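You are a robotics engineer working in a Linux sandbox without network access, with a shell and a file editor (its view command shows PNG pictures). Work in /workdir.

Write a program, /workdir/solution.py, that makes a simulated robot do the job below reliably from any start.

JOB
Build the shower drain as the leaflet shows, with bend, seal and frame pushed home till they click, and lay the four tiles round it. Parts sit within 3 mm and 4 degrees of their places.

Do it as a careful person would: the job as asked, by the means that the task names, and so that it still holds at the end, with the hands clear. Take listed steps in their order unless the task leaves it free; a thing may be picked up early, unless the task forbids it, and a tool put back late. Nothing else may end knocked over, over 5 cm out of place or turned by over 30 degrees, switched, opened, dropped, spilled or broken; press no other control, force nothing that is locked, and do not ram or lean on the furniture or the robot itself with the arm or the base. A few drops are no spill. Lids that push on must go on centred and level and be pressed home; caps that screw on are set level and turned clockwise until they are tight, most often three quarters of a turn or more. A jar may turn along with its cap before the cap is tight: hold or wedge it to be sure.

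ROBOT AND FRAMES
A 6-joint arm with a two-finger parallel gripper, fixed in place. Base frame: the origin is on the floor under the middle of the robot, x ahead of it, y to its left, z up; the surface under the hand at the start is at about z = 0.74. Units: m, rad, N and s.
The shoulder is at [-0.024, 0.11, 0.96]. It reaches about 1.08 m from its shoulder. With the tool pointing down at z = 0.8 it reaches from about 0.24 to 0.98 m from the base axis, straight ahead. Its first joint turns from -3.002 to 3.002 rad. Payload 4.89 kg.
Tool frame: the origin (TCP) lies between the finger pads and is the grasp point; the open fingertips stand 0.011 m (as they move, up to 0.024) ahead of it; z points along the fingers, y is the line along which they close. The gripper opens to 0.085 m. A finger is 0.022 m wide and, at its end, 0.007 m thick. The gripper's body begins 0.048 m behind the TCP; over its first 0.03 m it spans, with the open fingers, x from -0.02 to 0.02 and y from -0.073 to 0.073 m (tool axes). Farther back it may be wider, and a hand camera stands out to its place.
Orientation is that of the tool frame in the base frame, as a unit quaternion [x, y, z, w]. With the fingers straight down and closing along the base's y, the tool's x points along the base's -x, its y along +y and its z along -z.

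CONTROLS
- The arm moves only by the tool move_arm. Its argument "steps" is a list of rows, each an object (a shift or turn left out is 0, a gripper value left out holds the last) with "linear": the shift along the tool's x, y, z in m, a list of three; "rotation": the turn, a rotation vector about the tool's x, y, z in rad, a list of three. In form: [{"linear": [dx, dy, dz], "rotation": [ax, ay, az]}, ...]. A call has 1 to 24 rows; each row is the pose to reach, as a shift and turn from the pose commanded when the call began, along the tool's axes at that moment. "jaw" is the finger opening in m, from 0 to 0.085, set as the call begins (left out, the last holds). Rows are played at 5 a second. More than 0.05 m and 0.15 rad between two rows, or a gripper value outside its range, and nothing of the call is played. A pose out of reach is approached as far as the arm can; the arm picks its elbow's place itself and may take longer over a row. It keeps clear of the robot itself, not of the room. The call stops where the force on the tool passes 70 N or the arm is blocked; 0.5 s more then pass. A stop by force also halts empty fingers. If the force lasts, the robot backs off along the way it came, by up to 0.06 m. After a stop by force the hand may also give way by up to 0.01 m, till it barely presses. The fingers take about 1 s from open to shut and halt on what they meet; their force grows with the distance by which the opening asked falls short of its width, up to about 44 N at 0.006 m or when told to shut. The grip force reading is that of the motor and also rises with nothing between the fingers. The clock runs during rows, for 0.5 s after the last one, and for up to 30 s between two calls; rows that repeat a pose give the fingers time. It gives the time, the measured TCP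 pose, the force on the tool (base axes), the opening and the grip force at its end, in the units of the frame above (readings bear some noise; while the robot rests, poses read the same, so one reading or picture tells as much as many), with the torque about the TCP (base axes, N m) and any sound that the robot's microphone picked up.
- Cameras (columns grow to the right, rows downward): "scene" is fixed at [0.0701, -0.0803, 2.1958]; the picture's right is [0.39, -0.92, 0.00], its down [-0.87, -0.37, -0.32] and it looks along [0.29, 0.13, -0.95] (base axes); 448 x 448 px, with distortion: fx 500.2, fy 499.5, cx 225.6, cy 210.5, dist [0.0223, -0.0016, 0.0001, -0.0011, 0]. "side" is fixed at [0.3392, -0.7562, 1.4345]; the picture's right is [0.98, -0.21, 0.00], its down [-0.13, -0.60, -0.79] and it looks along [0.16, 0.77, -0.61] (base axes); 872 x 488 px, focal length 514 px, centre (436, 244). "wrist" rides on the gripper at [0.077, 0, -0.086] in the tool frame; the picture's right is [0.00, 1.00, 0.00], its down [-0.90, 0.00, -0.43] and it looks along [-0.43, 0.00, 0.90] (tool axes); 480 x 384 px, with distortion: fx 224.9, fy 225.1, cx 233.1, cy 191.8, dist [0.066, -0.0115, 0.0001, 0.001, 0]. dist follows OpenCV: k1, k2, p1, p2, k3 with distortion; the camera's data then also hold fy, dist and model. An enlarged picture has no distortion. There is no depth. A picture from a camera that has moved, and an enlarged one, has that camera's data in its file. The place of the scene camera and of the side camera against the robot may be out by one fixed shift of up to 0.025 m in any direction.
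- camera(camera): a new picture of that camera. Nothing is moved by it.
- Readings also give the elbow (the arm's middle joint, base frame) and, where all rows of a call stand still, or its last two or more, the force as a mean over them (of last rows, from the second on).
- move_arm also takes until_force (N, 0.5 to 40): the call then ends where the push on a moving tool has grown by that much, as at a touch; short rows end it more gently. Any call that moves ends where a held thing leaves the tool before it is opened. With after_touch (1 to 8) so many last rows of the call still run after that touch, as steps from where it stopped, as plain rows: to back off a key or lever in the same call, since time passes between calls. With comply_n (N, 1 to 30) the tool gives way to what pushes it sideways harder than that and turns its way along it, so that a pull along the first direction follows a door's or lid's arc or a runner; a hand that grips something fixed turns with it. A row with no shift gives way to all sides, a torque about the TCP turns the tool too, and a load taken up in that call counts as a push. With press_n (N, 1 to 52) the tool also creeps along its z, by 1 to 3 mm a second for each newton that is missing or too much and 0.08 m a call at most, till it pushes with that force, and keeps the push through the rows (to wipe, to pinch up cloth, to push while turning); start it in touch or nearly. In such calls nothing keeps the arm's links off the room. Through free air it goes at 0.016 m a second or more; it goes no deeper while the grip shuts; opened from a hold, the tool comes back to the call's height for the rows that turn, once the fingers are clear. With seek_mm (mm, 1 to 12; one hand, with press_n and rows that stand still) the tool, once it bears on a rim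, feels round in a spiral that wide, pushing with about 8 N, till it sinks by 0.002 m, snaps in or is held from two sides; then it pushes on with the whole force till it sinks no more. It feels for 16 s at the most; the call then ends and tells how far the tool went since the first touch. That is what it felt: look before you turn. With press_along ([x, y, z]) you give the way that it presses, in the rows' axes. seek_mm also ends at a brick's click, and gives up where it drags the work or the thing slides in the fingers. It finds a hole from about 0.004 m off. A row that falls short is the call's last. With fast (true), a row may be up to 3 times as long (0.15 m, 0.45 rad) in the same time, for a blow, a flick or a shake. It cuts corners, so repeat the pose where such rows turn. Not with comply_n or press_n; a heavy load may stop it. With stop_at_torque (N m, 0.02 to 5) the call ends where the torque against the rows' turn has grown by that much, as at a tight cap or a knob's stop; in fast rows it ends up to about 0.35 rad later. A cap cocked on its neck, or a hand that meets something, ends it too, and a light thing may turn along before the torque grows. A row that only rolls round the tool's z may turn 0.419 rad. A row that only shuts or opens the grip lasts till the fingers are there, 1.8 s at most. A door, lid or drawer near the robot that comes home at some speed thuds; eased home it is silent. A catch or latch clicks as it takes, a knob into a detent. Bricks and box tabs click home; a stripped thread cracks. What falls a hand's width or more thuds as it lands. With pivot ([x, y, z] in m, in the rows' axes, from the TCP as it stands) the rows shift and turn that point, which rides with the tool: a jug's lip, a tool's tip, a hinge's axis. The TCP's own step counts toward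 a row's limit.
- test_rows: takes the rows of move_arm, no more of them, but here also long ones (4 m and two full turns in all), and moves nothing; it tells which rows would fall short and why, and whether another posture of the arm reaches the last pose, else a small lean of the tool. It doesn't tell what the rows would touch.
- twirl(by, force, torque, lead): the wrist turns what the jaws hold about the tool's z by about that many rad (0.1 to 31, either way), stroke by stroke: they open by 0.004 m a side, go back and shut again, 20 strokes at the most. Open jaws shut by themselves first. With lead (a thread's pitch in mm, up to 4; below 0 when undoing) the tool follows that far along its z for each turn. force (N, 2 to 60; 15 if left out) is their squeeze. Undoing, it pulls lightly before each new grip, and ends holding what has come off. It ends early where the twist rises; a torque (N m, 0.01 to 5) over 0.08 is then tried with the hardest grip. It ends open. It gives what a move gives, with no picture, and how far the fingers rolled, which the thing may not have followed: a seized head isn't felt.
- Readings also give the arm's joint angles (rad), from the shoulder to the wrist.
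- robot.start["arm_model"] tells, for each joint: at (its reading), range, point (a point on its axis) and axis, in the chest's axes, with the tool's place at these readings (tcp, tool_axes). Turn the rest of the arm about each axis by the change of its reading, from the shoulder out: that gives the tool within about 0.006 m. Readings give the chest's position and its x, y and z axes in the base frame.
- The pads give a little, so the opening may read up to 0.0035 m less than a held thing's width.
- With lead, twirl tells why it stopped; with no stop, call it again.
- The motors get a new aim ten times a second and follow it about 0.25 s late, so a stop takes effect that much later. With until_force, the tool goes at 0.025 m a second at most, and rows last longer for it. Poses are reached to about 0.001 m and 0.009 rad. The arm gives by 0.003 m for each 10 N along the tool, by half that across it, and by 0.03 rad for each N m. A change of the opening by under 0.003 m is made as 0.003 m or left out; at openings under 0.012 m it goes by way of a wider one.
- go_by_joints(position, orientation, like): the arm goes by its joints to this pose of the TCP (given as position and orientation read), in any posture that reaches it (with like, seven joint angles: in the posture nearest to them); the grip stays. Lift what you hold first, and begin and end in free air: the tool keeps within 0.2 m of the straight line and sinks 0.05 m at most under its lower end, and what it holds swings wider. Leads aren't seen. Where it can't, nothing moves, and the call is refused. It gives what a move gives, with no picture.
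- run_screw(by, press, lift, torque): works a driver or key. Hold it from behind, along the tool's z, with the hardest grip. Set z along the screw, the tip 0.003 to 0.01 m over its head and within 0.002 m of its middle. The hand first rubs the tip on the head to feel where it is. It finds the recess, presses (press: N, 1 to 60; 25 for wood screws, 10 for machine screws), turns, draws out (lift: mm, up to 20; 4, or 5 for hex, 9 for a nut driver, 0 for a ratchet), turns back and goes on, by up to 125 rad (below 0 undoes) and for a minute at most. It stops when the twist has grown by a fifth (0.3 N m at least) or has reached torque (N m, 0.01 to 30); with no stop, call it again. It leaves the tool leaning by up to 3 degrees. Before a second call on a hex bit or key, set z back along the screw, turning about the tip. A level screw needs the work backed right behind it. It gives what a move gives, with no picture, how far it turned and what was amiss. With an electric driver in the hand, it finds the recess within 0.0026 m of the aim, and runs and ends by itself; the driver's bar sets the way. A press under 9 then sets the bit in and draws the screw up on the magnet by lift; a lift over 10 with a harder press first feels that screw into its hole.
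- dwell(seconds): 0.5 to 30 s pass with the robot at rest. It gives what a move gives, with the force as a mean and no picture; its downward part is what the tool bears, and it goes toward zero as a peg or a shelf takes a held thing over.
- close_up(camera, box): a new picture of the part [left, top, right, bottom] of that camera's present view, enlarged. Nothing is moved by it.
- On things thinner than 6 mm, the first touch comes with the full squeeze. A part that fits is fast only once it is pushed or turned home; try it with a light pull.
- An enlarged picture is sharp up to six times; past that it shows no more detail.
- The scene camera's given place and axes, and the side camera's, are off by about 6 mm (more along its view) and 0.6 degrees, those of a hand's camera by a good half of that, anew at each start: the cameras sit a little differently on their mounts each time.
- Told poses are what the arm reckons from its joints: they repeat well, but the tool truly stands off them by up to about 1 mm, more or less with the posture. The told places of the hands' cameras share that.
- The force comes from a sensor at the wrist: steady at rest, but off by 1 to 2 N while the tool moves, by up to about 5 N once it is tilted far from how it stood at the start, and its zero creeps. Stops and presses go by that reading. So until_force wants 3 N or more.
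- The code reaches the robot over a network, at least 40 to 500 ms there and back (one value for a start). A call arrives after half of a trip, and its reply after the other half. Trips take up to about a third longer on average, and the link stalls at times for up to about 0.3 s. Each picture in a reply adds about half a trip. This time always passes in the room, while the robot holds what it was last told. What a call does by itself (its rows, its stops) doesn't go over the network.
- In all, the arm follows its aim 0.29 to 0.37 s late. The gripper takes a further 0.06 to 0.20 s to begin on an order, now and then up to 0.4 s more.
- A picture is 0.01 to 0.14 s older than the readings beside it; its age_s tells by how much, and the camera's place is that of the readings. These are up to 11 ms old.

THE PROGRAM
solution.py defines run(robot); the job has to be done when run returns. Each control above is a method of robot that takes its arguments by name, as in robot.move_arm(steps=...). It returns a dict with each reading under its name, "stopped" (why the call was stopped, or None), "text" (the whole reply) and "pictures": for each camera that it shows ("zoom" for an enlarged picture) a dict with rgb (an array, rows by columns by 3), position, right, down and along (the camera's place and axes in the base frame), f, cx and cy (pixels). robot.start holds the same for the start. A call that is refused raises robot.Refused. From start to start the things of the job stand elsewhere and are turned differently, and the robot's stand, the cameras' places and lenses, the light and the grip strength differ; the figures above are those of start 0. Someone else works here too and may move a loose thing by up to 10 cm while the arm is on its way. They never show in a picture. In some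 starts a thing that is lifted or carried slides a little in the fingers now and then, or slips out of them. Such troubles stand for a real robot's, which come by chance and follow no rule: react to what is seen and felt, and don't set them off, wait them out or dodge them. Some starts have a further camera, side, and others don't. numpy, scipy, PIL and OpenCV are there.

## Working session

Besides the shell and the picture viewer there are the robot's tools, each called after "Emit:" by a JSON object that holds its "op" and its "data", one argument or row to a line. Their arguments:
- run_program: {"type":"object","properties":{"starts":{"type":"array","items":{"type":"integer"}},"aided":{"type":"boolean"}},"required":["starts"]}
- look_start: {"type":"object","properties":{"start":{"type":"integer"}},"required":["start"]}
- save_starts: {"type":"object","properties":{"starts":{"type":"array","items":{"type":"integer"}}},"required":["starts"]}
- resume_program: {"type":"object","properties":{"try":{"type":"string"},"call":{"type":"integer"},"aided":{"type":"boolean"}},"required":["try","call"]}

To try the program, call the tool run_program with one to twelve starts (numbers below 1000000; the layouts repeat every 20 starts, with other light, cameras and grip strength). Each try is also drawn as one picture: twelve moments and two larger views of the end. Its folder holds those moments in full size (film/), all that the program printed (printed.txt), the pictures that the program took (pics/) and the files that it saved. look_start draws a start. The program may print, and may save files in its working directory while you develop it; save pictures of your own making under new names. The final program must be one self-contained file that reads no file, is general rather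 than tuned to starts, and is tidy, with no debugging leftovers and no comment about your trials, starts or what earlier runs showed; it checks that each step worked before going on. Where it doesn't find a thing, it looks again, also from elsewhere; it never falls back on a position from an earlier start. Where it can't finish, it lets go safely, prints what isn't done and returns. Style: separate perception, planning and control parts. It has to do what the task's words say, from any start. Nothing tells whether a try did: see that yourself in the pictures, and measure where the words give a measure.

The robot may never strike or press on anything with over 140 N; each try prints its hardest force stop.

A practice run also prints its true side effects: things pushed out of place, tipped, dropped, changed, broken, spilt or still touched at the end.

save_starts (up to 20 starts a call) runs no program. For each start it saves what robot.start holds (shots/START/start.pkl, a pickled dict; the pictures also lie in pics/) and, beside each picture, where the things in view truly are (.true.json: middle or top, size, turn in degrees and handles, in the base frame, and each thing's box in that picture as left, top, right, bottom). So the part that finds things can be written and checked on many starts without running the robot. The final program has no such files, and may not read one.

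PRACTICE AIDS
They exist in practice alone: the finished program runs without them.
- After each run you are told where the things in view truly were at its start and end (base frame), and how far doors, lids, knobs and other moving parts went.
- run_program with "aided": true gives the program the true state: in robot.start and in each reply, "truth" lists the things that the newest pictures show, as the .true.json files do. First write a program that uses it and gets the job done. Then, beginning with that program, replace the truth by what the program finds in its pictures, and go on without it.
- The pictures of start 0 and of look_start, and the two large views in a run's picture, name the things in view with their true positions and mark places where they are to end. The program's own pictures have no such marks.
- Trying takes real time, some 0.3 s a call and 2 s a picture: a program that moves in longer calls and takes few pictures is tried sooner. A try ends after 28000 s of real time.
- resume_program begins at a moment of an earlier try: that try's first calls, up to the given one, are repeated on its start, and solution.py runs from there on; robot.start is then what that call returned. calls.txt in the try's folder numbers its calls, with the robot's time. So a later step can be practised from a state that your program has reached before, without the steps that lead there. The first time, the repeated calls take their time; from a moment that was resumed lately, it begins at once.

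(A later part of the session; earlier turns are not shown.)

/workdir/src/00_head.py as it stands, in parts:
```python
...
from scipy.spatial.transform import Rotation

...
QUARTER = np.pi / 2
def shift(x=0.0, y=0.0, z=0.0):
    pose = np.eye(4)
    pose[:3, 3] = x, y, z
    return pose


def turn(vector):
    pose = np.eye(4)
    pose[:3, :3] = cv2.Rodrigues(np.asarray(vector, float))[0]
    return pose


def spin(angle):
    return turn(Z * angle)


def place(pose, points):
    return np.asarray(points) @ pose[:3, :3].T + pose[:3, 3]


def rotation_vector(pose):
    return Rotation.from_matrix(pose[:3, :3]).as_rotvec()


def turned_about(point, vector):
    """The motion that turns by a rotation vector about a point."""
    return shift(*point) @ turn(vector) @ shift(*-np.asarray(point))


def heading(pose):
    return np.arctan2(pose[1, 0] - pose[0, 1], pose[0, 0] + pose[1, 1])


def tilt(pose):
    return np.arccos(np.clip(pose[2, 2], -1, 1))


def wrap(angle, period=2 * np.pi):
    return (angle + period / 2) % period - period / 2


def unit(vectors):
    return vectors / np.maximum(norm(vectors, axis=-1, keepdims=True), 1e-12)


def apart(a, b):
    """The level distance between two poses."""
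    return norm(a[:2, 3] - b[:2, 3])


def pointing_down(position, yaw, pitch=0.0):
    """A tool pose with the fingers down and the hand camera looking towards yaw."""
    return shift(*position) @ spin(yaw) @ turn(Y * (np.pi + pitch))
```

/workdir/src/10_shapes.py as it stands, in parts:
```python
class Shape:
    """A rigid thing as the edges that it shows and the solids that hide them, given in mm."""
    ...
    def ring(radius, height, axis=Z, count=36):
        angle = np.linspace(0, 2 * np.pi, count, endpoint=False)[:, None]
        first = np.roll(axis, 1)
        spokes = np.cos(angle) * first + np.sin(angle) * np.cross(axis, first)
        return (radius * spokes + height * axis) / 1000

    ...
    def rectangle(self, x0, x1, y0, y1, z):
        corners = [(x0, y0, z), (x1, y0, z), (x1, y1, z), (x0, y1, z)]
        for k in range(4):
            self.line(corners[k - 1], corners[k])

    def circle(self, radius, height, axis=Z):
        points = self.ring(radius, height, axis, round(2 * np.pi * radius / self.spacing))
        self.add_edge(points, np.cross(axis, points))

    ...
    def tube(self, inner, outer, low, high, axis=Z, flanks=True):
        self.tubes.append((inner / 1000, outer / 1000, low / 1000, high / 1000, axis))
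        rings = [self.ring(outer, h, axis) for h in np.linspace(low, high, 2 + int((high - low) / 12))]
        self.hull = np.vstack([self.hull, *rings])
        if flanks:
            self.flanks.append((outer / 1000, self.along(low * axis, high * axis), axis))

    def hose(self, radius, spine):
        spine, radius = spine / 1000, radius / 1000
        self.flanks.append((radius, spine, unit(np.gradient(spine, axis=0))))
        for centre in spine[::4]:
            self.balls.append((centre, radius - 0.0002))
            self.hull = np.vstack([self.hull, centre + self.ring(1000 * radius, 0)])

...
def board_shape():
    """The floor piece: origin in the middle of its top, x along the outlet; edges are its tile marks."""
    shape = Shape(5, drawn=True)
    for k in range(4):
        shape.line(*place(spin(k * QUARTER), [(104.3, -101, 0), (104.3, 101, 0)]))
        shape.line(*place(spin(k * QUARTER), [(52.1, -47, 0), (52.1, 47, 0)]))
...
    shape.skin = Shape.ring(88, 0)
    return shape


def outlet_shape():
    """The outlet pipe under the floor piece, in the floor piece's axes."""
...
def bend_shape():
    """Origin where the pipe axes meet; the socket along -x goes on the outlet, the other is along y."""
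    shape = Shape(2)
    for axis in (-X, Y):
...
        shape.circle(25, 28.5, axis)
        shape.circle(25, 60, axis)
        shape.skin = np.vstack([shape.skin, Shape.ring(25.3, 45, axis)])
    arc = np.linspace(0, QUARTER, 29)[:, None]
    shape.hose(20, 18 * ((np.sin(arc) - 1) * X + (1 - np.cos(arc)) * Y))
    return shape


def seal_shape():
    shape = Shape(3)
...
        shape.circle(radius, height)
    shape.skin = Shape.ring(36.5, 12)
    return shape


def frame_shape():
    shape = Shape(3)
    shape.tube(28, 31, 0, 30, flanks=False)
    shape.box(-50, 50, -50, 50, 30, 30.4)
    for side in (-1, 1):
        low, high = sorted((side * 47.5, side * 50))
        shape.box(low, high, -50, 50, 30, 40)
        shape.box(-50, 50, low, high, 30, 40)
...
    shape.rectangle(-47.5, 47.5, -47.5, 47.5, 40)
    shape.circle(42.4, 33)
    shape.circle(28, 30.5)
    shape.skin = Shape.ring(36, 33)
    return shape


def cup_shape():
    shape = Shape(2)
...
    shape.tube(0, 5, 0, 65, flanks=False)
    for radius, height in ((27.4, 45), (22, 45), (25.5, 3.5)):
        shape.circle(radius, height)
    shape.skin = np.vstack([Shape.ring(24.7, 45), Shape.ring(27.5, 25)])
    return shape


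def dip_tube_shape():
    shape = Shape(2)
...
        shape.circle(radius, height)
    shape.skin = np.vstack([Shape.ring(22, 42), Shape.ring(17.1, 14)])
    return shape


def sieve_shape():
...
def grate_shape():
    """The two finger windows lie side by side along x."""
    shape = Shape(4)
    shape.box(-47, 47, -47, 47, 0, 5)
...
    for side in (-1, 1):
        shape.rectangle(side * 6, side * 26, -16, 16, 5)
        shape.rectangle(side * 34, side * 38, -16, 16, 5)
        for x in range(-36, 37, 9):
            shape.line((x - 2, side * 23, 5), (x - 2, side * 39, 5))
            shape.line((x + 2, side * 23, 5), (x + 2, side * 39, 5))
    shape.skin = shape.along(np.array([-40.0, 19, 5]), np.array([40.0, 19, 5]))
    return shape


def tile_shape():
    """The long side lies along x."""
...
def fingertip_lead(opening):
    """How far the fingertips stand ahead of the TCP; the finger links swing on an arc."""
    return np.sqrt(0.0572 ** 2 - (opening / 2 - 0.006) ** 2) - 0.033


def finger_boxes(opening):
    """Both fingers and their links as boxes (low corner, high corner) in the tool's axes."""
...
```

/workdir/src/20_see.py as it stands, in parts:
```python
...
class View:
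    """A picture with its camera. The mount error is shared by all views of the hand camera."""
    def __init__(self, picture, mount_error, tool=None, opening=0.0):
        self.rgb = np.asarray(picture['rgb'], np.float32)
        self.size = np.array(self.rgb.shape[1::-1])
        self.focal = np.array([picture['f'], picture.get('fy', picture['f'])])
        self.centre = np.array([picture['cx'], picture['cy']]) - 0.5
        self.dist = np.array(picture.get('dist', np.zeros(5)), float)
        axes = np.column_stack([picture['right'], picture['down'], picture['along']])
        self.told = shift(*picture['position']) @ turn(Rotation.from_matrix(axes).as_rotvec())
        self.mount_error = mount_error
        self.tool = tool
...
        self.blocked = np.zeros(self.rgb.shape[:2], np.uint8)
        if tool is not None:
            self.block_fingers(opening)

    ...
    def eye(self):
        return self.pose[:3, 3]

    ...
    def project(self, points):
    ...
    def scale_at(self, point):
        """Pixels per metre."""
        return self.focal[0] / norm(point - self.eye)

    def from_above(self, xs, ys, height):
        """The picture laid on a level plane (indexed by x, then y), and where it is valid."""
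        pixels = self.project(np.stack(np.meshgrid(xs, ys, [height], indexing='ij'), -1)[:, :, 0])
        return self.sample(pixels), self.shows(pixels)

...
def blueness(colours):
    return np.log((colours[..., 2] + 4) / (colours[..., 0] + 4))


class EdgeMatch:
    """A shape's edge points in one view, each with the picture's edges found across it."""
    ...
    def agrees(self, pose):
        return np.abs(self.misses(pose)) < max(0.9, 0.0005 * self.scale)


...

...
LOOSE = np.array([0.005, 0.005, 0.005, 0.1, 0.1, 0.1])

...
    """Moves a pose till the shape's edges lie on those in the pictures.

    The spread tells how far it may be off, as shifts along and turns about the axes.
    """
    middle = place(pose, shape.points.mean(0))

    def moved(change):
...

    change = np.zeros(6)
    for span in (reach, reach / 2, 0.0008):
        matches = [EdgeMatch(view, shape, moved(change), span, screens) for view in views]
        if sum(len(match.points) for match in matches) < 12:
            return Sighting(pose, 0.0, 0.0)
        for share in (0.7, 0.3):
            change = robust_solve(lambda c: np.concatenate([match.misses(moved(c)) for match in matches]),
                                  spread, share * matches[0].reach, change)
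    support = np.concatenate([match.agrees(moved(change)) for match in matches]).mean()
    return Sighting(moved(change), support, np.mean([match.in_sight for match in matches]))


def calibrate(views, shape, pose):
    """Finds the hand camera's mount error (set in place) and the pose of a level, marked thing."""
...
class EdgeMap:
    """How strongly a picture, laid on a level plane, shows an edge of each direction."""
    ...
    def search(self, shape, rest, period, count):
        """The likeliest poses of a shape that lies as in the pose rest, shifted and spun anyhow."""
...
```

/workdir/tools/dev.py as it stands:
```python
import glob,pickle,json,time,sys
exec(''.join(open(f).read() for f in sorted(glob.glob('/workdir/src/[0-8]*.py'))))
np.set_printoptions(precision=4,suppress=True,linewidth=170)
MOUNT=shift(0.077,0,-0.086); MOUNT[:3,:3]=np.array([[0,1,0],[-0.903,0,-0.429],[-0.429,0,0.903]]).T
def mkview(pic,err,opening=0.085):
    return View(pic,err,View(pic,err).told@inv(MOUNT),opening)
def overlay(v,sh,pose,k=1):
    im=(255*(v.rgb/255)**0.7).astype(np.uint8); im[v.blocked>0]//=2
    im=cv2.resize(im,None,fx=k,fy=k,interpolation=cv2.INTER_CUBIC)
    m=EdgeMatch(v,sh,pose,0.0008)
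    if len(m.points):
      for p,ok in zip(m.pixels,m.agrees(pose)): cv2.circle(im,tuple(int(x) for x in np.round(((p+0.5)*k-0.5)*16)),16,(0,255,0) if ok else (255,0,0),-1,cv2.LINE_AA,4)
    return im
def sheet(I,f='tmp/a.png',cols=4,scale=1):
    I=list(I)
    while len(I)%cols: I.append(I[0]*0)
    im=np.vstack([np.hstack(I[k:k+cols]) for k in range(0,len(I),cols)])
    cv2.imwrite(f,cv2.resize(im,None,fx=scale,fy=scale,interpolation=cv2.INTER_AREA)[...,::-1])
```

View /workdir/tmp/a.png

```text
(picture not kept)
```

```bash
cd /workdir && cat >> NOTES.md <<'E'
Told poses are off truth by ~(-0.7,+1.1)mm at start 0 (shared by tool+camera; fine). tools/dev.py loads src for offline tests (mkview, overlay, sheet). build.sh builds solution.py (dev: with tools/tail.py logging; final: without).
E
python3 - <<'E'
s=open('src/10_shapes.py').read()
s=s.replace("shape.tube(20.5, 25.2, 28.5, 60, axis)","shape.tube(20.5, 25, 28.5, 60, axis)").replace("shape.circle(25.2,","shape.circle(25,").replace("shape.tube(0, 20, 20, 28, axis)","shape.tube(0, 20, 18, 28, axis)").replace("shape.hose(20, 20 *","shape.hose(20, 18 *")
s=s.replace("""    shape.tube(31.6, 40, 0, 9.5, flanks=False)
    shape.tube(34, 40, 9.5, 12, flanks=False)
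    for radius, height in ((40, 12), (40, 0), (31.6, 0), (31.6, 9.5)):""","""    shape.tube(31.6, 38, 0, 9, flanks=False)
    shape.tube(34, 40, 2, 12, flanks=False)
    for radius, height in ((39.9, 12), (39.9, 2), (31.5, 0.5), (31.5, 8.5)):""")
s=s.replace("shape.rectangle(-50, 50, -50, 50, 40)","shape.rectangle(-49.6, 49.6, -49.6, 49.6, 40)")
s=s.replace("""    shape.tube(22, 27.4, 0, 45)
    shape.tube(0, 27, 0, 4, flanks=False)""","""    shape.tube(22, 25.5, 0, 41)
    shape.tube(22, 27.4, 42, 45, flanks=False)
    shape.tube(0, 25, 0, 4, flanks=False)""").replace("(27.4, 2.5))","(25.5, 3.5))")
s=s.replace("""    shape.tube(14.5, 27.3, 32, 38, flanks=False)
    shape.tube(18.4, 27.3, 32, 42)
    shape.tube(14.5, 18, 0, 32)
    for radius, height in ((27.3, 42), (27.3, 32), (14.5, 38), (18, 0)):""","""    shape.tube(14.5, 27.3, 34, 38, flanks=False)
    shape.tube(18.4, 27.3, 34, 42)
    shape.tube(14.5, 17, 0, 34)
    for radius, height in ((27.3, 42), (27.3, 34), (14.5, 38), (17, 0.5)):""").replace("Shape.ring(18.1, 14)","Shape.ring(17.1, 14)")
s=s.replace("shape.rectangle(-47, 47, -47, 47, 5)","shape.rectangle(-46.6, 46.6, -46.6, 46.6, 5)")
s=s.replace("""    shape.skin = Shape.ring(88, 0)
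""","""    shape.box(-120, 120, -120, 120, -12, 0)
    shape.box(-120, 120, -140, 140, -82, -74)
    shape.skin = Shape.ring(88, 0)
""")
open('src/10_shapes.py','w').write(s)
s=open('src/20_see.py').read()
s=s.replace('''def fit(views, shape, pose, spread=LYING, reach=0.004, screens=()):''','''def fit(views, shape, pose, spread=LYING, reach=0.004, screens=(), axes=np.eye(3)):''')
s=s.replace("turns about the base's axes.","turns about the axes.")
s=s.replace("return shift(*change[:3]) @ turned_about(middle, change[3:]) @ pose","return shift(*axes @ change[:3]) @ turned_about(middle, axes @ change[3:]) @ pose")
s=s.replace("LYING = np.array([0.01, 0.01, 0.0003, 1e-4, 1e-4, 0.1])","LYING = np.array([0.01, 0.01, 0.0002, 1e-4, 1e-4, 0.1])\nPINCHED = np.array([0.003, 0.0004, 0.002, 0.02, 0.1, 0.02])")
s=s.replace("""        self.tool = tool
""","""        self.tool = tool
        self.brightness = np.median(self.rgb[:self.size[1] * 3 // 5:4, ::4])
""")
open('src/20_see.py','w').write(s)
E
cat > src/15_kit.py <<'E'
@dataclass(eq=False)
class Grip:
    tool: np.ndarray  # the tool's pose in the part's axes
    width: float  # what the opening reads when the part is held
    opening: float  # the opening with which the fingers come and go


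def grips_from_above(offset, tips, width, play, turns):
    """Grips with the fingertips at height tips and their middle at offset, spun by each turn."""
    height = tips + fingertip_lead(width)
    return [Grip(spin(angle) @ pointing_down((*offset, height), yaw), width, width + play)
            for angle in turns for yaw in (np.pi, 0.0)]


@dataclass(eq=False)
class Kind:
    name: str
    shape: Shape
    period: float  # the spin after which it looks the same; 0 if it is round
    tint: tuple  # the range of its blueness, against that of the floor piece
    shade: tuple  # the range of its brightness, against that of the picture
    grips: list
    stands_on: tuple = (0.0,)  # the heights over the bench at which it may be laid out

    @property
    def middle(self):
        return (self.shape.hull.min(0) + self.shape.hull.max(0)) / 2

    @property
    def radius(self):
        return norm(self.shape.hull - self.middle, axis=1).max()

    def resting(self, level, attitude=np.eye(4)):
        """The pose in which it lies, in this attitude, on a surface at this level."""
        return shift(z=level - place(attitude, self.shape.hull)[:, 2].min()) @ attitude

    def spins(self):
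        """The spins about its own axis that leave it as it is."""
        return np.arange(0, 2 * np.pi - 1e-6, self.period or np.pi / 12)


ROUND = np.arange(24) * np.pi / 12
ANY = (-np.inf, np.inf)
TILE_GRIPS = [grip for x in (0.0, -0.015, 0.015) for grip in grips_from_above((x, 0), 0.0025, 0.05, 0.012, [0])]

BEND = Kind('bend', bend_shape(), 2 * np.pi, (-0.25, 0.25), (0.3, 1.7),
            grips_from_above((-0.044, 0), -0.012, 0.05, 0.016, [0]))
SEAL = Kind('seal', seal_shape(), 0, ANY, (0, 0.62),
            grips_from_above((0, 0.0352), 0.0045, 0.009, 0.012, ROUND))
FRAME = Kind('frame', frame_shape(), QUARTER, (-0.35, 0.35), (0, 1.2),
             grips_from_above((0, 0.038), 0.022, 0.0236, 0.012, ROUND[::6]))
CUP = Kind('trap cup', cup_shape(), 0, (-0.42, 0.25), (0.8, np.inf),
           grips_from_above((0, 0), 0.047, 0.01, 0.012, ROUND[:12]))
DIP_TUBE = Kind('dip tube', dip_tube_shape(), 0, (0.3, np.inf), ANY,
                grips_from_above((0, 0), 0.0335, 0.0545, 0.012, ROUND[:12]))
SIEVE = Kind('sieve', sieve_shape(), 0, (-np.inf, -0.8), ANY,
             grips_from_above((0, 0), 0.0045, 0.0188, 0.012, ROUND[:12]))
GRATE = Kind('grate', grate_shape(), np.pi, ANY, ANY,
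             grips_from_above((0, 0), 0.0, 0.012, 0.012, [QUARTER]), (0.018, 0.0))
BLUE_TILE = Kind('blue tile', tile_shape(), np.pi, (-0.04, np.inf), (0.4, np.inf), TILE_GRIPS)
WHITE_TILE = Kind('white tile', tile_shape(), np.pi, (-0.33, 0.1), (0.8, np.inf), TILE_GRIPS)
TILE = Kind('tile', tile_shape(), np.pi, (-0.33, np.inf), (0.4, np.inf), TILE_GRIPS)

BOARD, OUTLET = board_shape(), outlet_shape()
BENCH_LEVEL = 0.74
BOARD_HEIGHT = 0.082
OUTLET_PLACE = shift(z=-0.046)
TILE_PLACE = shift(0.078, -0.0265) @ spin(QUARTER)

# The leaflet's steps in their order, each with the part's place in the floor piece's axes.
LEAFLET = [(BEND, shift(0.1945) @ OUTLET_PLACE),
           (SEAL, shift(z=-0.012)),
           (FRAME, shift(z=-0.030)),
           (CUP, shift(z=-0.062)),
           (DIP_TUBE, shift(z=-0.051)),
           (SIEVE, shift(z=-0.009)),
           (GRATE, shift(z=0.005)),
           (BLUE_TILE, spin(QUARTER) @ TILE_PLACE),
           (BLUE_TILE, spin(-QUARTER) @ TILE_PLACE),
           (WHITE_TILE, TILE_PLACE),
           (WHITE_TILE, spin(np.pi) @ TILE_PLACE)]


E
cat > src/25_find.py <<'E'
def tint_of(view, kind, pose, board_tint):
    """A part's blueness; its bluest spots count, as glare pales the others."""
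    colours = view.colours(kind.shape, pose)
    return np.percentile(blueness(colours), 75) - board_tint if len(colours) else -np.inf


def looks_like(view, kind, pose, board_tint):
    colours = view.colours(kind.shape, pose)
    if len(colours) < 4:
        return False
    dazzled = np.percentile(colours.max(1), 25) > 245 and kind.tint[0] < 0 < kind.tint[1]
    return (kind.shade[0] < np.median(colours) / view.brightness < kind.shade[1]
            and (dazzled or kind.tint[0] < tint_of(view, kind, pose, board_tint) < kind.tint[1]))


def detect(view, kind, rests, middle, radius, board_tint, spread=LYING, count=3):
    """Sightings of a kind of part round a point, lying in one of the rests; the best comes first."""
    step = np.clip(radius / 80, 0.001, 0.0025)
    sightings = []
    for rest in rests:
        height = place(rest, kind.shape.points)[:, 2].mean()
        edges = EdgeMap(view, middle, radius + kind.radius, height, step)
        period = kind.period if abs(rest[2, 2]) > 0.999 else 2 * np.pi
        for guess in edges.search(kind.shape, rest, period, count):
            if looks_like(view, kind, guess, board_tint):
                found = fit([view], kind.shape, guess, spread, 2 * step)
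                if found.in_sight > 0.6 and looks_like(view, kind, found.pose, board_tint):
                    sightings.append(found)
    return sorted(sightings, key=lambda found: -found.support)


def detect_board(view):
    """The floor piece's pose but for quarter turns, or None."""
    level = BENCH_LEVEL + BOARD_HEIGHT
    outline = Shape(6)
    outline.rectangle(-120, 120, -120, 120, 0)
    outline.circle(45, 0)
    for guess in EdgeMap(view, view.eye, 0.5, level, 0.003).search(outline, shift(z=level), QUARTER, 3):
        rough = fit([view], outline, guess, LYING * [1, 1, 50, 1, 1, 1], 0.008)
        found = fit([view], BOARD, rough.pose, LYING * [1, 1, 50, 100, 100, 1], 0.005)
        if found.in_sight > 0.5 and found.support > 0.85 and rough.support > 0.6:
            return shift(*found.pose[:3, 3]) @ spin(heading(found.pose))
    return None


def turn_to_outlet(views, board, board_tint):
    """The floor piece's pose, turned by quarters so that its x runs along the outlet."""
    def evidence(pose):
        total = 0.0
        for view in views:
            pipe = pose @ OUTLET_PLACE
            match = EdgeMatch(view, OUTLET, pipe, 0.001, [(BOARD, pose)])
            colours = view.colours(OUTLET, pipe)
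            if place(inv(pose), view.eye)[0] > 0.12 and len(match.points) > 20 and len(colours):
                total = max(total, match.agrees(pipe).mean() - abs(np.median(blueness(colours)) - board_tint))
        return total
    best = max((board @ spin(k * QUARTER) for k in range(4)), key=evidence)
    return best if evidence(best) > 0.4 else None


def bare_bench(views, xs, ys, level, board_tint):
    """For each point of a grid, how far it is from anything that does not look like bare wood."""
    votes = np.zeros((len(xs), len(ys)))
    for view in views:
        picture, valid = view.from_above(xs, ys, level)
        tint = blueness(picture) - board_tint
        near = np.hypot(xs[:, None] - view.eye[0], ys - view.eye[1]) < 0.4
        wood = (tint < -0.3) & (tint > -1.0) & (picture.mean(2) > 0.5 * view.brightness)
        votes += (valid & near) * np.where(wood, 1, -1)
    step = xs[1] - xs[0]
    spot = np.ones((int(0.018 / step),) * 2, bool)
    return ndimage.distance_transform_edt(ndimage.binary_closing(votes > 0, spot)) * step


class Eye:
    """The hand camera."""

    def __init__(self, robot, arm):
        self.robot, self.arm = robot, arm
        self.mount_error = np.zeros(6)
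        self.lens = self.look()
        self.mount = inv(arm.pose) @ self.lens.told

    def view(self, picture):
        return View(picture, self.mount_error, self.arm.pose, self.arm.opening)

    def look(self):
        return self.view(self.robot.camera(camera='wrist')['pictures']['wrist'])

    def zoom(self, points, margin):
        """An enlarged view that holds the points and a margin round them."""
        self.lens.told = self.arm.pose @ self.mount
        pixels = self.lens.project(points)
        full, extra = self.lens.size, margin * self.lens.scale_at(points.mean(0))
        low, high = np.clip([pixels.min(0) - extra, pixels.max(0) + extra], 0, full)
        size = full * np.clip(((high - low) / full).max(), 0.2, 0.95)
        corner = np.clip((low + high - size) / 2, 0, full - size)
        box = [int(round(value)) for value in (*corner, *(corner + size))]
        return self.view(self.robot.close_up(camera='wrist', box=box)['pictures']['zoom'])

    def standing_at(self, point, yaw, pitch):
        """The tool pose that brings the camera to a point."""
        return pointing_down(point, yaw, pitch) @ shift(*-self.mount[:3, 3])


E
cat > src/30_plan.py <<'E'
# ======================================================================================
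# Planning
# ======================================================================================

class Setback(Exception):
    """A step did not go as planned; it may be tried again."""


class Linkage:
    """What the arm can reach with its elbow up, from the lengths in its model."""

    def __init__(self, start):
        model = start['arm_model']
        points, axes = np.array(model['point']), np.array(model['axis'])
        self.shoulder = points[0] + start['chest position']
        self.side_step = (points[5] - points[0]) @ axes[1]
        self.length = sum(norm(np.cross(points[b] - points[a], axes[1])) for a, b in ((1, 3), (3, 4)))
        self.wrist = abs((points[6] - points[5]) @ axes[5])
        self.hand = (np.array(model['tcp']) - points[5]) @ axes[6]
        self.roll_limit = model['range'][6][1] - 0.12

    def bearing(self, pose):
        """The angle of the first joint."""
        x, y, _ = place(pose, -self.hand * Z) - self.shoulder
        return np.arctan2(y, x) - np.arcsin(min(1.0, self.side_step / np.hypot(x, y)))

    def stretch_and_roll(self, pose):
        outward = unit(np.cross(pose[:3, 2], spin(self.bearing(pose))[:3, 1]))
        span = place(pose, -self.hand * Z) - self.wrist * outward - self.shoulder
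        roll = np.arctan2(-outward @ pose[:3, 1], -outward @ pose[:3, 0])
        return np.sqrt(max(span @ span - self.side_step ** 2, 0)), roll

    def roll(self, pose):
        return self.stretch_and_roll(pose)[1]

    def reaches(self, pose):
        stretch, roll = self.stretch_and_roll(pose)
        return 0.125 < stretch < self.length - 0.008 and abs(roll) < self.roll_limit

    def drawn_in(self, pose):
        """The pose, moved towards the robot as far as the arm's length asks."""
        inward = 0.004 * unit((self.shoulder - pose[:3, 3]) * [1, 1, 0])
        for _ in range(150):
            if self.stretch_and_roll(pose)[0] < self.length - 0.012:
                break
            pose = shift(*inward) @ pose
        return pose

    def way(self, start, end, step):
        """Poses along a straight line; the hand turns the way round that its last joint allows."""
        ends = []
        for pose in (start, end):
            upright, bearing = pose @ turn(-np.pi * Y), self.bearing(pose)
            yaw = bearing + self.roll(pose)
            yaw += wrap(heading(upright) - yaw)
            ends.append(np.r_[pose[:3, 3], yaw, rotation_vector(upright @ spin(-yaw))])
        change = ends[1] - ends[0]
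        count = int(np.ceil(max(norm(change[:3]) / step, norm(change[3:]) / 0.13, 1)))
        return [shift(*v[:3]) @ turn(v[4:]) @ pointing_down((0, 0, 0), v[3])
                for v in np.linspace(*ends, count + 1)[1:]]


def hand_boxes(opening):
    """The whole hand as boxes in the tool's axes: fingers, body and camera."""
    return np.vstack([finger_boxes(opening), [[[-0.065, -0.075, -0.3], [0.045, 0.075, -0.06]],
                                              [[0.045, -0.025, -0.3], [0.1, 0.025, -0.068]]]])


def hand_clearance(tool, opening, points, level):
    """The gap between the hand, as it comes along its axis, and the points or the bench."""
    boxes = hand_boxes(opening)
    lowest = tool[2, 3] + (boxes * tool[2, :3]).min(1).sum(1)
    if lowest.min() < level - 0.0005:
        return lowest.min() - level
    local = place(inv(tool), points[norm(points - tool[:3, 3], axis=1) < 0.25])[:, None]
    boxes[:, 0, 2] = -0.3
    outside = np.maximum(boxes[:, 0] - local, local - boxes[:, 1])
    return outside.max(2).min(initial=0.05)


def level_gap(points, others):
    """The least distance, seen from above, between two sets of points."""
    return KDTree(others[:, :2]).query(points[:, :2])[0].min() if len(others) else np.inf


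@dataclass(eq=False)
class Part:
    kind: Kind
    seat: np.ndarray  # where it belongs
    pose: np.ndarray = None  # where it was last seen or let go
    clicked: bool = False
    done: bool = False

    @property
    def hull(self):
        return place(self.pose, self.kind.shape.hull)

    @property
    def middle(self):
        return place(self.pose, self.kind.middle)

    def error(self):
        """How far it is from its seat, as a length and an angle."""
        off = inv(self.seat) @ self.pose
        twist = wrap(heading(off), self.kind.period) if self.kind.period else 0.0
        return norm(self.middle - place(self.seat, self.kind.middle)), np.hypot(tilt(off), twist)


class Bench:
    """What is known of the bench, and the plans that follow from it."""

    def __init__(self, linkage, board, tint):
        self.linkage, self.board, self.tint = linkage, board, tint
        self.top = board[2, 3]
        self.level = self.top - BOARD_HEIGHT
        self.parts = [Part(kind, board @ seat) for kind, seat in LEAFLET]
        self.outlet = place(board @ OUTLET_PLACE, OUTLET.hull)
        self.fixed = np.vstack([place(board, BOARD.hull), self.outlet])
        self.views = []

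    def part(self, kind):
        return next(part for part in self.parts if part.kind is kind)

    def others(self, part):
        return [other for other in self.parts if other is not part and other.pose is not None]

    def obstacles(self, part):
        return np.vstack([self.fixed] + [other.hull for other in self.others(part)])

    def over_board(self, point, margin=0.0):
        return np.abs(place(inv(self.board), point)[:2]).max() < 0.12 + margin

    def choose_grip(self, part, hand):
        """The grip in reach that has room for the fingers and asks for little turning, or None."""
        points = self.obstacles(part)

        def merit(grip):
            tool = part.pose @ grip.tool
            room = hand_clearance(tool, grip.opening, points, self.level)
            roll = self.linkage.roll(tool)
            lever = norm(grip.tool[:2, 3] - part.kind.middle[:2])
            return (min(room, 0.008) - 0.2 * lever - 0.0005 * abs(roll - self.linkage.roll(hand))
                    - 0.0003 * abs(roll) - 0.01 * max(abs(roll) - 2.5, 0))
        usable = [grip for grip in part.kind.grips if self.linkage.reaches(part.pose @ grip.tool)
                  and self.choose_spin(part.kind, part.seat, grip.tool, hand) is not None]
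        return max(usable, key=merit, default=None)

    def choose_spin(self, kind, goal, hold, hand):
        """Of the part's poses that look like the goal, the handiest for this hold, or None."""
        def effort(pose):
            roll = self.linkage.roll(pose @ hold)
            return abs(roll - self.linkage.roll(hand)) + 4 * max(abs(roll) - 2.0, 0)
        poses = [goal @ spin(angle) for angle in kind.spins()]
        return min((pose for pose in poses if self.linkage.reaches(pose @ hold)), key=effort, default=None)

    def way_out(self, part):
        """The shortest level shift that frees a part from under the outlet or the bend."""
        bend = self.part(BEND)
        roof = np.vstack([self.fixed] + ([bend.hull] if bend.done else []))
        hull = part.hull
        roof = roof[roof[:, 2] > hull[:, 2].max()]
        beside = self.obstacles(part)
        beside = beside[beside[:, 2] < hull[:, 2].max() + 0.003]
        if self.over_board(part.middle) or level_gap(hull, roof) > 0.005:
            return np.zeros(3)
        room = min(0.004, level_gap(hull, beside))
        for length in np.arange(0.005, 0.08, 0.005):
            for way in Shape.ring(1000 * length, 0, count=24):
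                if level_gap(hull + way, roof) > 0.007 and level_gap(hull + way, beside) >= room:
                    return way
        return 0.02 * self.board[:3, 0]

    def bend_room(self):
        """The points that the bend and the fingers round it pass on their way onto the outlet."""
        seat = self.part(BEND).seat
        fingers = [(x, y, 0) for x in np.arange(-0.06, -0.025, 0.005) for y in np.arange(-0.046, 0.05, 0.004)]
        points = np.vstack([BEND.shape.hull, fingers])
        return np.vstack([place(seat @ shift(x), points) for x in np.arange(0, 0.041, 0.008)])

    def in_way_of_bend(self):
        room = self.bend_room()
        blocking = [part for part in self.others(self.part(BEND)) if level_gap(part.hull, room) < 0.012]
        return sorted(blocking, key=lambda part: -norm(part.middle - self.outlet.mean(0)))

    def free_spots(self, part, room):
        """Bare spots in easy reach and with this much room, among the other parts; nearest first."""
        xs, ys = np.arange(0.0, 0.9, 0.004), np.arange(-0.9, 0.9, 0.004)
        bare = bare_bench(self.views, xs, ys, self.level, self.tint)[::4, ::4]
        spots = np.stack(np.meshgrid(xs[::4], ys[::4], [self.level], indexing='ij'), -1)[:, :, 0][bare > 0.75 * room]
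        taken = KDTree(np.vstack([self.obstacles(part), self.bend_room()])[:, :2])
        distance = norm(spots[:, :2], axis=1)
        behind = place(inv(self.board), spots)[:, 1]
        spots = spots[(taken.query(spots[:, :2])[0] > room) & (distance > 0.4) & (distance < 0.8)
                      & (behind < 0.12 - room)]
        return spots[np.argsort(norm(spots - part.middle, axis=1))]


E
sed -i 's/^from scipy.spatial.transform import Rotation/from scipy.spatial import KDTree\nfrom scipy.spatial.transform import Rotation/' src/00_head.py
cat > src/40_arm.py <<'E'
# ======================================================================================
# Control
# ======================================================================================

class Arm:
    """Moves the tool to poses in the base frame, and keeps track of its aim and of what it holds."""

    GIVE = 0.0003  # how far the arm yields for each newton

    def __init__(self, robot):
        self.robot = robot
        self.linkage = Linkage(robot.start)
        self.reply = robot.start
        self.aim = self.pose
        self.held_width = None
        self.clicks = 0

    @property
    def pose(self):
        return shift(*self.reply['position']) @ turn(Rotation.from_quat(self.reply['orientation']).as_rotvec())

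    @property
    def opening(self):
        return self.reply['opening']

    @property
    def force(self):
        return np.array(self.reply['ft_force'])

    def holds(self):
        return (self.held_width is not None and self.reply['grip_force'] > 8
                and abs(self.opening - self.held_width) < 0.0045)

    def call(self, poses, **options):
        """Plays poses in one call; returns why it stopped, or an empty string."""
        rows = [inv(self.aim) @ pose for pose in poses]
        steps = [{'linear': row[:3, 3].tolist(), 'rotation': rotation_vector(row).tolist()} for row in rows]
        try:
            self.reply = self.robot.move_arm(steps=steps, **options)
        except self.robot.Refused as refusal:
            raise Setback(f'a move was refused ({refusal})') from None
        self.clicks += any(word in str(self.reply.get('heard')) for word in ('snap', 'click'))
        stopped = self.reply['stopped'] or ''
        if "row's line" in stopped:
            fine = [pose for a, b in zip([self.aim] + poses, poses) for pose in self.linkage.way(a, b, 0.0003)]
            self.aim = min(reversed(fine), key=lambda pose: norm(pose[:3, 3] - self.reply['position']))
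        else:
            self.aim = self.pose if stopped else poses[-1]
        return stopped

    def move(self, *goals, step=0.045, rest=0, **options):
        """Goes through the goals and rests for some rows; False if until_force ended it."""
        poses = [pose for a, b in zip((self.aim,) + goals, goals) for pose in self.linkage.way(a, b, step)]
        poses += poses[-1:] * rest
        for first in range(0, len(poses), 22):
            stopped = self.call(poses[first:first + 22], **options)
            if self.held_width is not None and not self.holds():
                self.held_width = None
                raise Setback('it slipped out of the fingers')
            if 'left the tool' in stopped:
                ahead = [goal for goal in goals[:-1] if goal[2, 3] > self.aim[2, 3] + 0.002]
                return self.move(*ahead, goals[-1], step=step, rest=rest, **options)
            if 'as much as was asked' in stopped:
                return False
            if stopped:
                raise Setback(f'the arm {stopped}')
        return True

    def travel(self, *goals, **options):
        """Goes through free air, comes to rest, and trims the reckoned aim by the measured pose."""
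        for _ in range(2):
            self.move(*goals, rest=2, **options)
            off = inv(self.aim) @ self.pose
            slip, twist = off[:3, 3], rotation_vector(off)
            astray, askew = norm(slip) > 0.0015, norm(twist) > 0.014
            self.aim = self.aim @ shift(*slip * (1 if astray else 0.25)) @ turn(twist * (1 if askew else 0.25))
            if not (astray or askew):
                break
            goals = goals[-1:]

    def feel(self, *goals, force=5.0, step=0.004):
        """Goes gently towards the last goal till it touches; returns how much of the way is left."""
        if self.move(*goals, step=step, until_force=force):
            return 0.0
        return norm(goals[-1][:3, 3] - self.aim[:3, 3])

    def grip(self, width):
        self.call([self.aim], jaw=0.0)
        self.held_width = width
        if not self.holds():
            self.call([self.aim] * 2)
        if not self.holds():
            self.held_width = None
            raise Setback(f'the fingers closed to {1000 * self.opening:.0f} mm, not {1000 * width:.0f} mm')

    def open(self, opening):
        self.held_width = None
        self.call([self.aim], jaw=float(np.clip(opening, 0.0, 0.085)))

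    def press(self, way, force, rows=14):
        """Pushes along a way (base axes), eases off again, and returns the pose that was reached."""
        start = self.aim
        stopped = self.call([start] * rows, press_n=force, press_along=(way @ start[:3, :3]).tolist())
        reached = shift(*way * (way @ (self.pose - start)[:3, 3])) @ start
        if not stopped:
            self.aim = shift(*way * self.GIVE * max(-self.force @ way, 0.0)) @ reached
        self.call(self.linkage.way(self.aim, shift(*-0.002 * way) @ reached, 0.008))
        return reached


E
cat > src/50_job.py <<'E'
# ======================================================================================
# The job
# ======================================================================================

class Handler:
    """Finds, picks up, carries and sets down the parts."""

    def __init__(self, robot):
        self.arm = Arm(robot)
        self.eye = Eye(robot, self.arm)
        self.linkage = self.arm.linkage
        self.bench = None
        self.held = None  # the part in the hand
        self.hold = None  # the tool's pose in that part's axes

    # ---- Moving about

    def raised(self, tool):
        """The pose over this one at which the hand and its load pass over everything."""
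        top = self.bench.top if self.bench else BENCH_LEVEL + BOARD_HEIGHT
        boxes = hand_boxes(0.02)
        rise = top + 0.04 - tool[2, 3] - (boxes * tool[2, :3]).min(1).sum(1).min()
        if self.held:
            rise = max(rise, top + 0.025 - place(tool @ inv(self.hold), self.held.kind.shape.hull)[:, 2].min())
        return self.linkage.drawn_in(shift(z=max(rise, 0.0)) @ tool)

    def go_over(self, tool, **options):
        """Rises, if need be, and travels to over a pose."""
        goals = [self.raised(self.arm.aim), self.raised(tool)]
        if goals[0][2, 3] < self.arm.aim[2, 3] + 0.002:
            del goals[0]
        self.arm.travel(*goals, **options)

    def handy_yaw(self, point, yaw):
        """The yaw next to this one that leaves the last joint some play."""
        bearing = self.linkage.bearing(pointing_down(point, yaw))
        return bearing + np.clip(wrap(yaw - bearing), -2.7, 2.7)

    # ---- Looking

    def overview(self, azimuth, distance=0.62):
        point = place(spin(azimuth), (distance, 0, BENCH_LEVEL + 0.47))
        self.go_over(self.eye.standing_at(point, azimuth + QUARTER, 0.2), jaw=0.085)
        return self.eye.look()

    def find_board(self):
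        """Finds the floor piece and, from its tile marks, the hand camera's true place."""
        for distance in (0.62, 0.5, 0.72):
            for azimuth in np.radians([0, -18, 18, -36, 36, -54, 54, -72]):
                board = detect_board(self.overview(azimuth, distance))
                if board is not None and self.measure_board(board):
                    return
        raise Setback('the floor piece was not found')

    def measure_board(self, board):
        centre = board[:3, 3]
        bearing = self.linkage.bearing(pointing_down(centre, 0))
        views = []
        for k, side in enumerate(sorted(bearing + wrap(heading(board) + np.arange(4) * QUARTER - bearing))):
            stands = [(-0.19, 0.0, 0.29, -0.2), (0.0, 0.07 * (-1) ** k, 0.3, 0.3)]
            for back, aside, height, pitch in stands[::(-1) ** k]:
                point = centre + place(spin(side), (back, aside, height))
                self.go_over(self.eye.standing_at(point, bearing + np.clip(side - bearing, -2.5, 2.5), pitch))
                views.append(self.eye.look())
        found = calibrate(views, BOARD, board)
        tint = np.median(blueness(np.vstack([view.colours(BOARD, found.pose) for view in views])))
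        board = turn_to_outlet(views, found.pose, tint) if found.support > 0.7 else None
        if board is None:
            self.eye.mount_error[:] = 0
            return False
        self.bench = Bench(self.linkage, board, tint)
        return True

    def take_stock(self, attempt=0):
        """Looks the bench over and notes where the loose parts lie."""
        bench = self.bench
        azimuths = np.radians(np.arange(-54, 55, 18) if attempt % 2 == 0 else np.arange(-63, 64, 18))
        azimuths += np.arctan2(bench.board[1, 3], bench.board[0, 3])
        if np.arctan2(self.arm.aim[1, 3], self.arm.aim[0, 3]) > azimuths.mean():
            azimuths = azimuths[::-1]
        bench.views = [self.overview(azimuth, (0.62, 0.7, 0.5)[attempt % 3]) for azimuth in azimuths]
        for kind in (BEND, SEAL, FRAME, CUP, DIP_TUBE, SIEVE, GRATE):
            part = bench.part(kind)
            if not part.done:
                part.pose = next(iter(self.spot(kind, 1)), part.pose)
        tiles = [part for part in bench.parts if part.kind in (BLUE_TILE, WHITE_TILE) and not part.done]
        poses = self.spot(TILE, len(tiles))
        tints = [max(tint_of(view, TILE, pose, bench.tint) for view in bench.views
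                     if apart(view.pose, pose) < 0.15 + min(apart(v.pose, pose) for v in bench.views))
                 for pose in poses]
        ranked = [(tints[k], poses[k]) for k in np.argsort(tints)]
        complete = len(poses) == len(tiles)
        for part in tiles:
            blue = part.kind is BLUE_TILE
            fits = ranked and (complete or (ranked[-1][0] > 0.0 if blue else ranked[0][0] < 0.0))
            part.pose = ranked.pop(-1 if blue else 0)[1] if fits else None

    def spot(self, kind, count):
        """The poses of the best-seen parts of a kind in the overviews."""
        bench = self.bench
        rests = [kind.resting(bench.level + height) for height in kind.stands_on]
        sightings = [found for view in bench.views
                     for found in detect(view, kind, rests, view.eye, 0.42, bench.tint, count=count + 3)]
        poses = []
        for found in sorted(sightings, key=lambda found: -found.support * min(1.0, found.in_sight + 0.15)):
            if found.support > 0.65 and not bench.over_board(found.pose[:3, 3]):
                if all(apart(found.pose, pose) > 0.045 for pose in poses):
                    poses.append(found.pose)
        return poses[:count]

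    def look_down_on(self, point, yaw, height):
        tool = pointing_down((*point[:2], max(point[2], self.bench.level + 0.02) + height), self.handy_yaw(point, yaw))
        self.go_over(tool, jaw=0.085)

    def is_another(self, part, pose):
        """Whether a pose is that of another part of the same shape."""
        return any(apart(other.pose, pose) < 0.02 and abs(other.pose[2, 3] - pose[2, 3]) < 0.005
                   for other in self.bench.others(part) if other.kind.grips is part.kind.grips)

    def look_closely(self, part):
        """Measures a part where it is thought to be; False if it is not there."""
        bench, kind = self.bench, part.kind
        grip = bench.choose_grip(part, self.arm.aim)
        tool = part.pose @ grip.tool if grip else pointing_down((0, 0, 0), np.arctan2(*part.middle[1::-1]))
        self.look_down_on(part.middle, heading(tool @ turn(-np.pi * Y)), 0.128)
        view = self.eye.zoom(part.hull, 0.02)
        sightings = detect(view, kind, [shift(z=part.pose[2, 3])], part.middle, 0.03, bench.tint, count=2)
        if not sightings or sightings[0].support < 0.6 or self.is_another(part, sightings[0].pose):
            return False
        part.pose = sightings[0].pose
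        return True

    def look_around(self, part):
        """Seeks a part near where it was; False if it is not there."""
        bench, kind = self.bench, part.kind
        self.look_down_on(part.middle, heading(self.arm.aim @ turn(-np.pi * Y)), 0.26)
        rests = [kind.resting(bench.level + height) for height in kind.stands_on]
        for found in detect(self.eye.look(), kind, rests, part.middle, 0.16, bench.tint, count=5):
            if found.support > 0.65 and not self.is_another(part, found.pose):
                part.pose = found.pose
                return True
        return False

    def locate(self, part):
        for attempt in range(4):
            if attempt:
                self.take_stock(attempt)
            if part.pose is not None:
                if self.look_closely(part) or (self.look_around(part) and self.look_closely(part)):
                    return
        raise Setback('it was not found')

    def check_hold(self):
        """Measures how the held part sits in the fingers."""
        kind, tool = self.held.kind, self.arm.pose
        expected = tool @ inv(self.hold)
        view = self.eye.zoom(place(expected, kind.shape.hull), 0.01)
        best = fit([view], kind.shape, expected, PINCHED, 0.002, axes=tool[:3, :3])
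        if best.support < 0.5:
            raise Setback('it does not sit in the fingers as it should')
        self.hold = inv(best.pose) @ tool

    def inspect(self, part, screens=()):
        """Measures a part that has been let go on or near its seat."""
        middle = place(part.seat, part.kind.middle)
        yaw = heading(self.arm.aim @ turn(-np.pi * Y))
        self.look_down_on(np.r_[middle[:2], max(middle[2], self.bench.top - 0.02)] + place(spin(yaw), 0.03 * X), yaw, 0.1)
        view = self.eye.zoom(place(part.seat, part.kind.shape.hull), 0.015)
        sightings = [fit([view], part.kind.shape, guess, LOOSE, 0.003, screens) for guess in (part.seat, part.pose)]
        best = max(sightings, key=lambda found: found.support)
        if best.support < 0.45:
            raise Setback('it is not to be seen at its place')
        part.pose = best.pose

    # ---- Handling

    def pick_up(self, part):
        grip = self.bench.choose_grip(part, self.arm.aim)
        if grip is None:
            raise Setback('it is out of reach')
        self.take(part, grip)

    def take(self, part, grip):
        arm, tool = self.arm, part.pose @ grip.tool
        near = self.linkage.drawn_in(tool @ shift(z=-0.03))
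        arm.travel(self.raised(near), near, jaw=grip.opening)
        if arm.feel(tool, step=0.005) > 0.002:
            raise Setback('the fingers met something on their way down')
        arm.grip(grip.width)
        self.held, self.hold = part, inv(part.pose) @ arm.pose
        way_out = self.bench.way_out(part)
        if way_out.any():
            arm.move(shift(z=0.0015) @ arm.aim, shift(*way_out + 0.0015 * Z) @ arm.aim, step=0.006)
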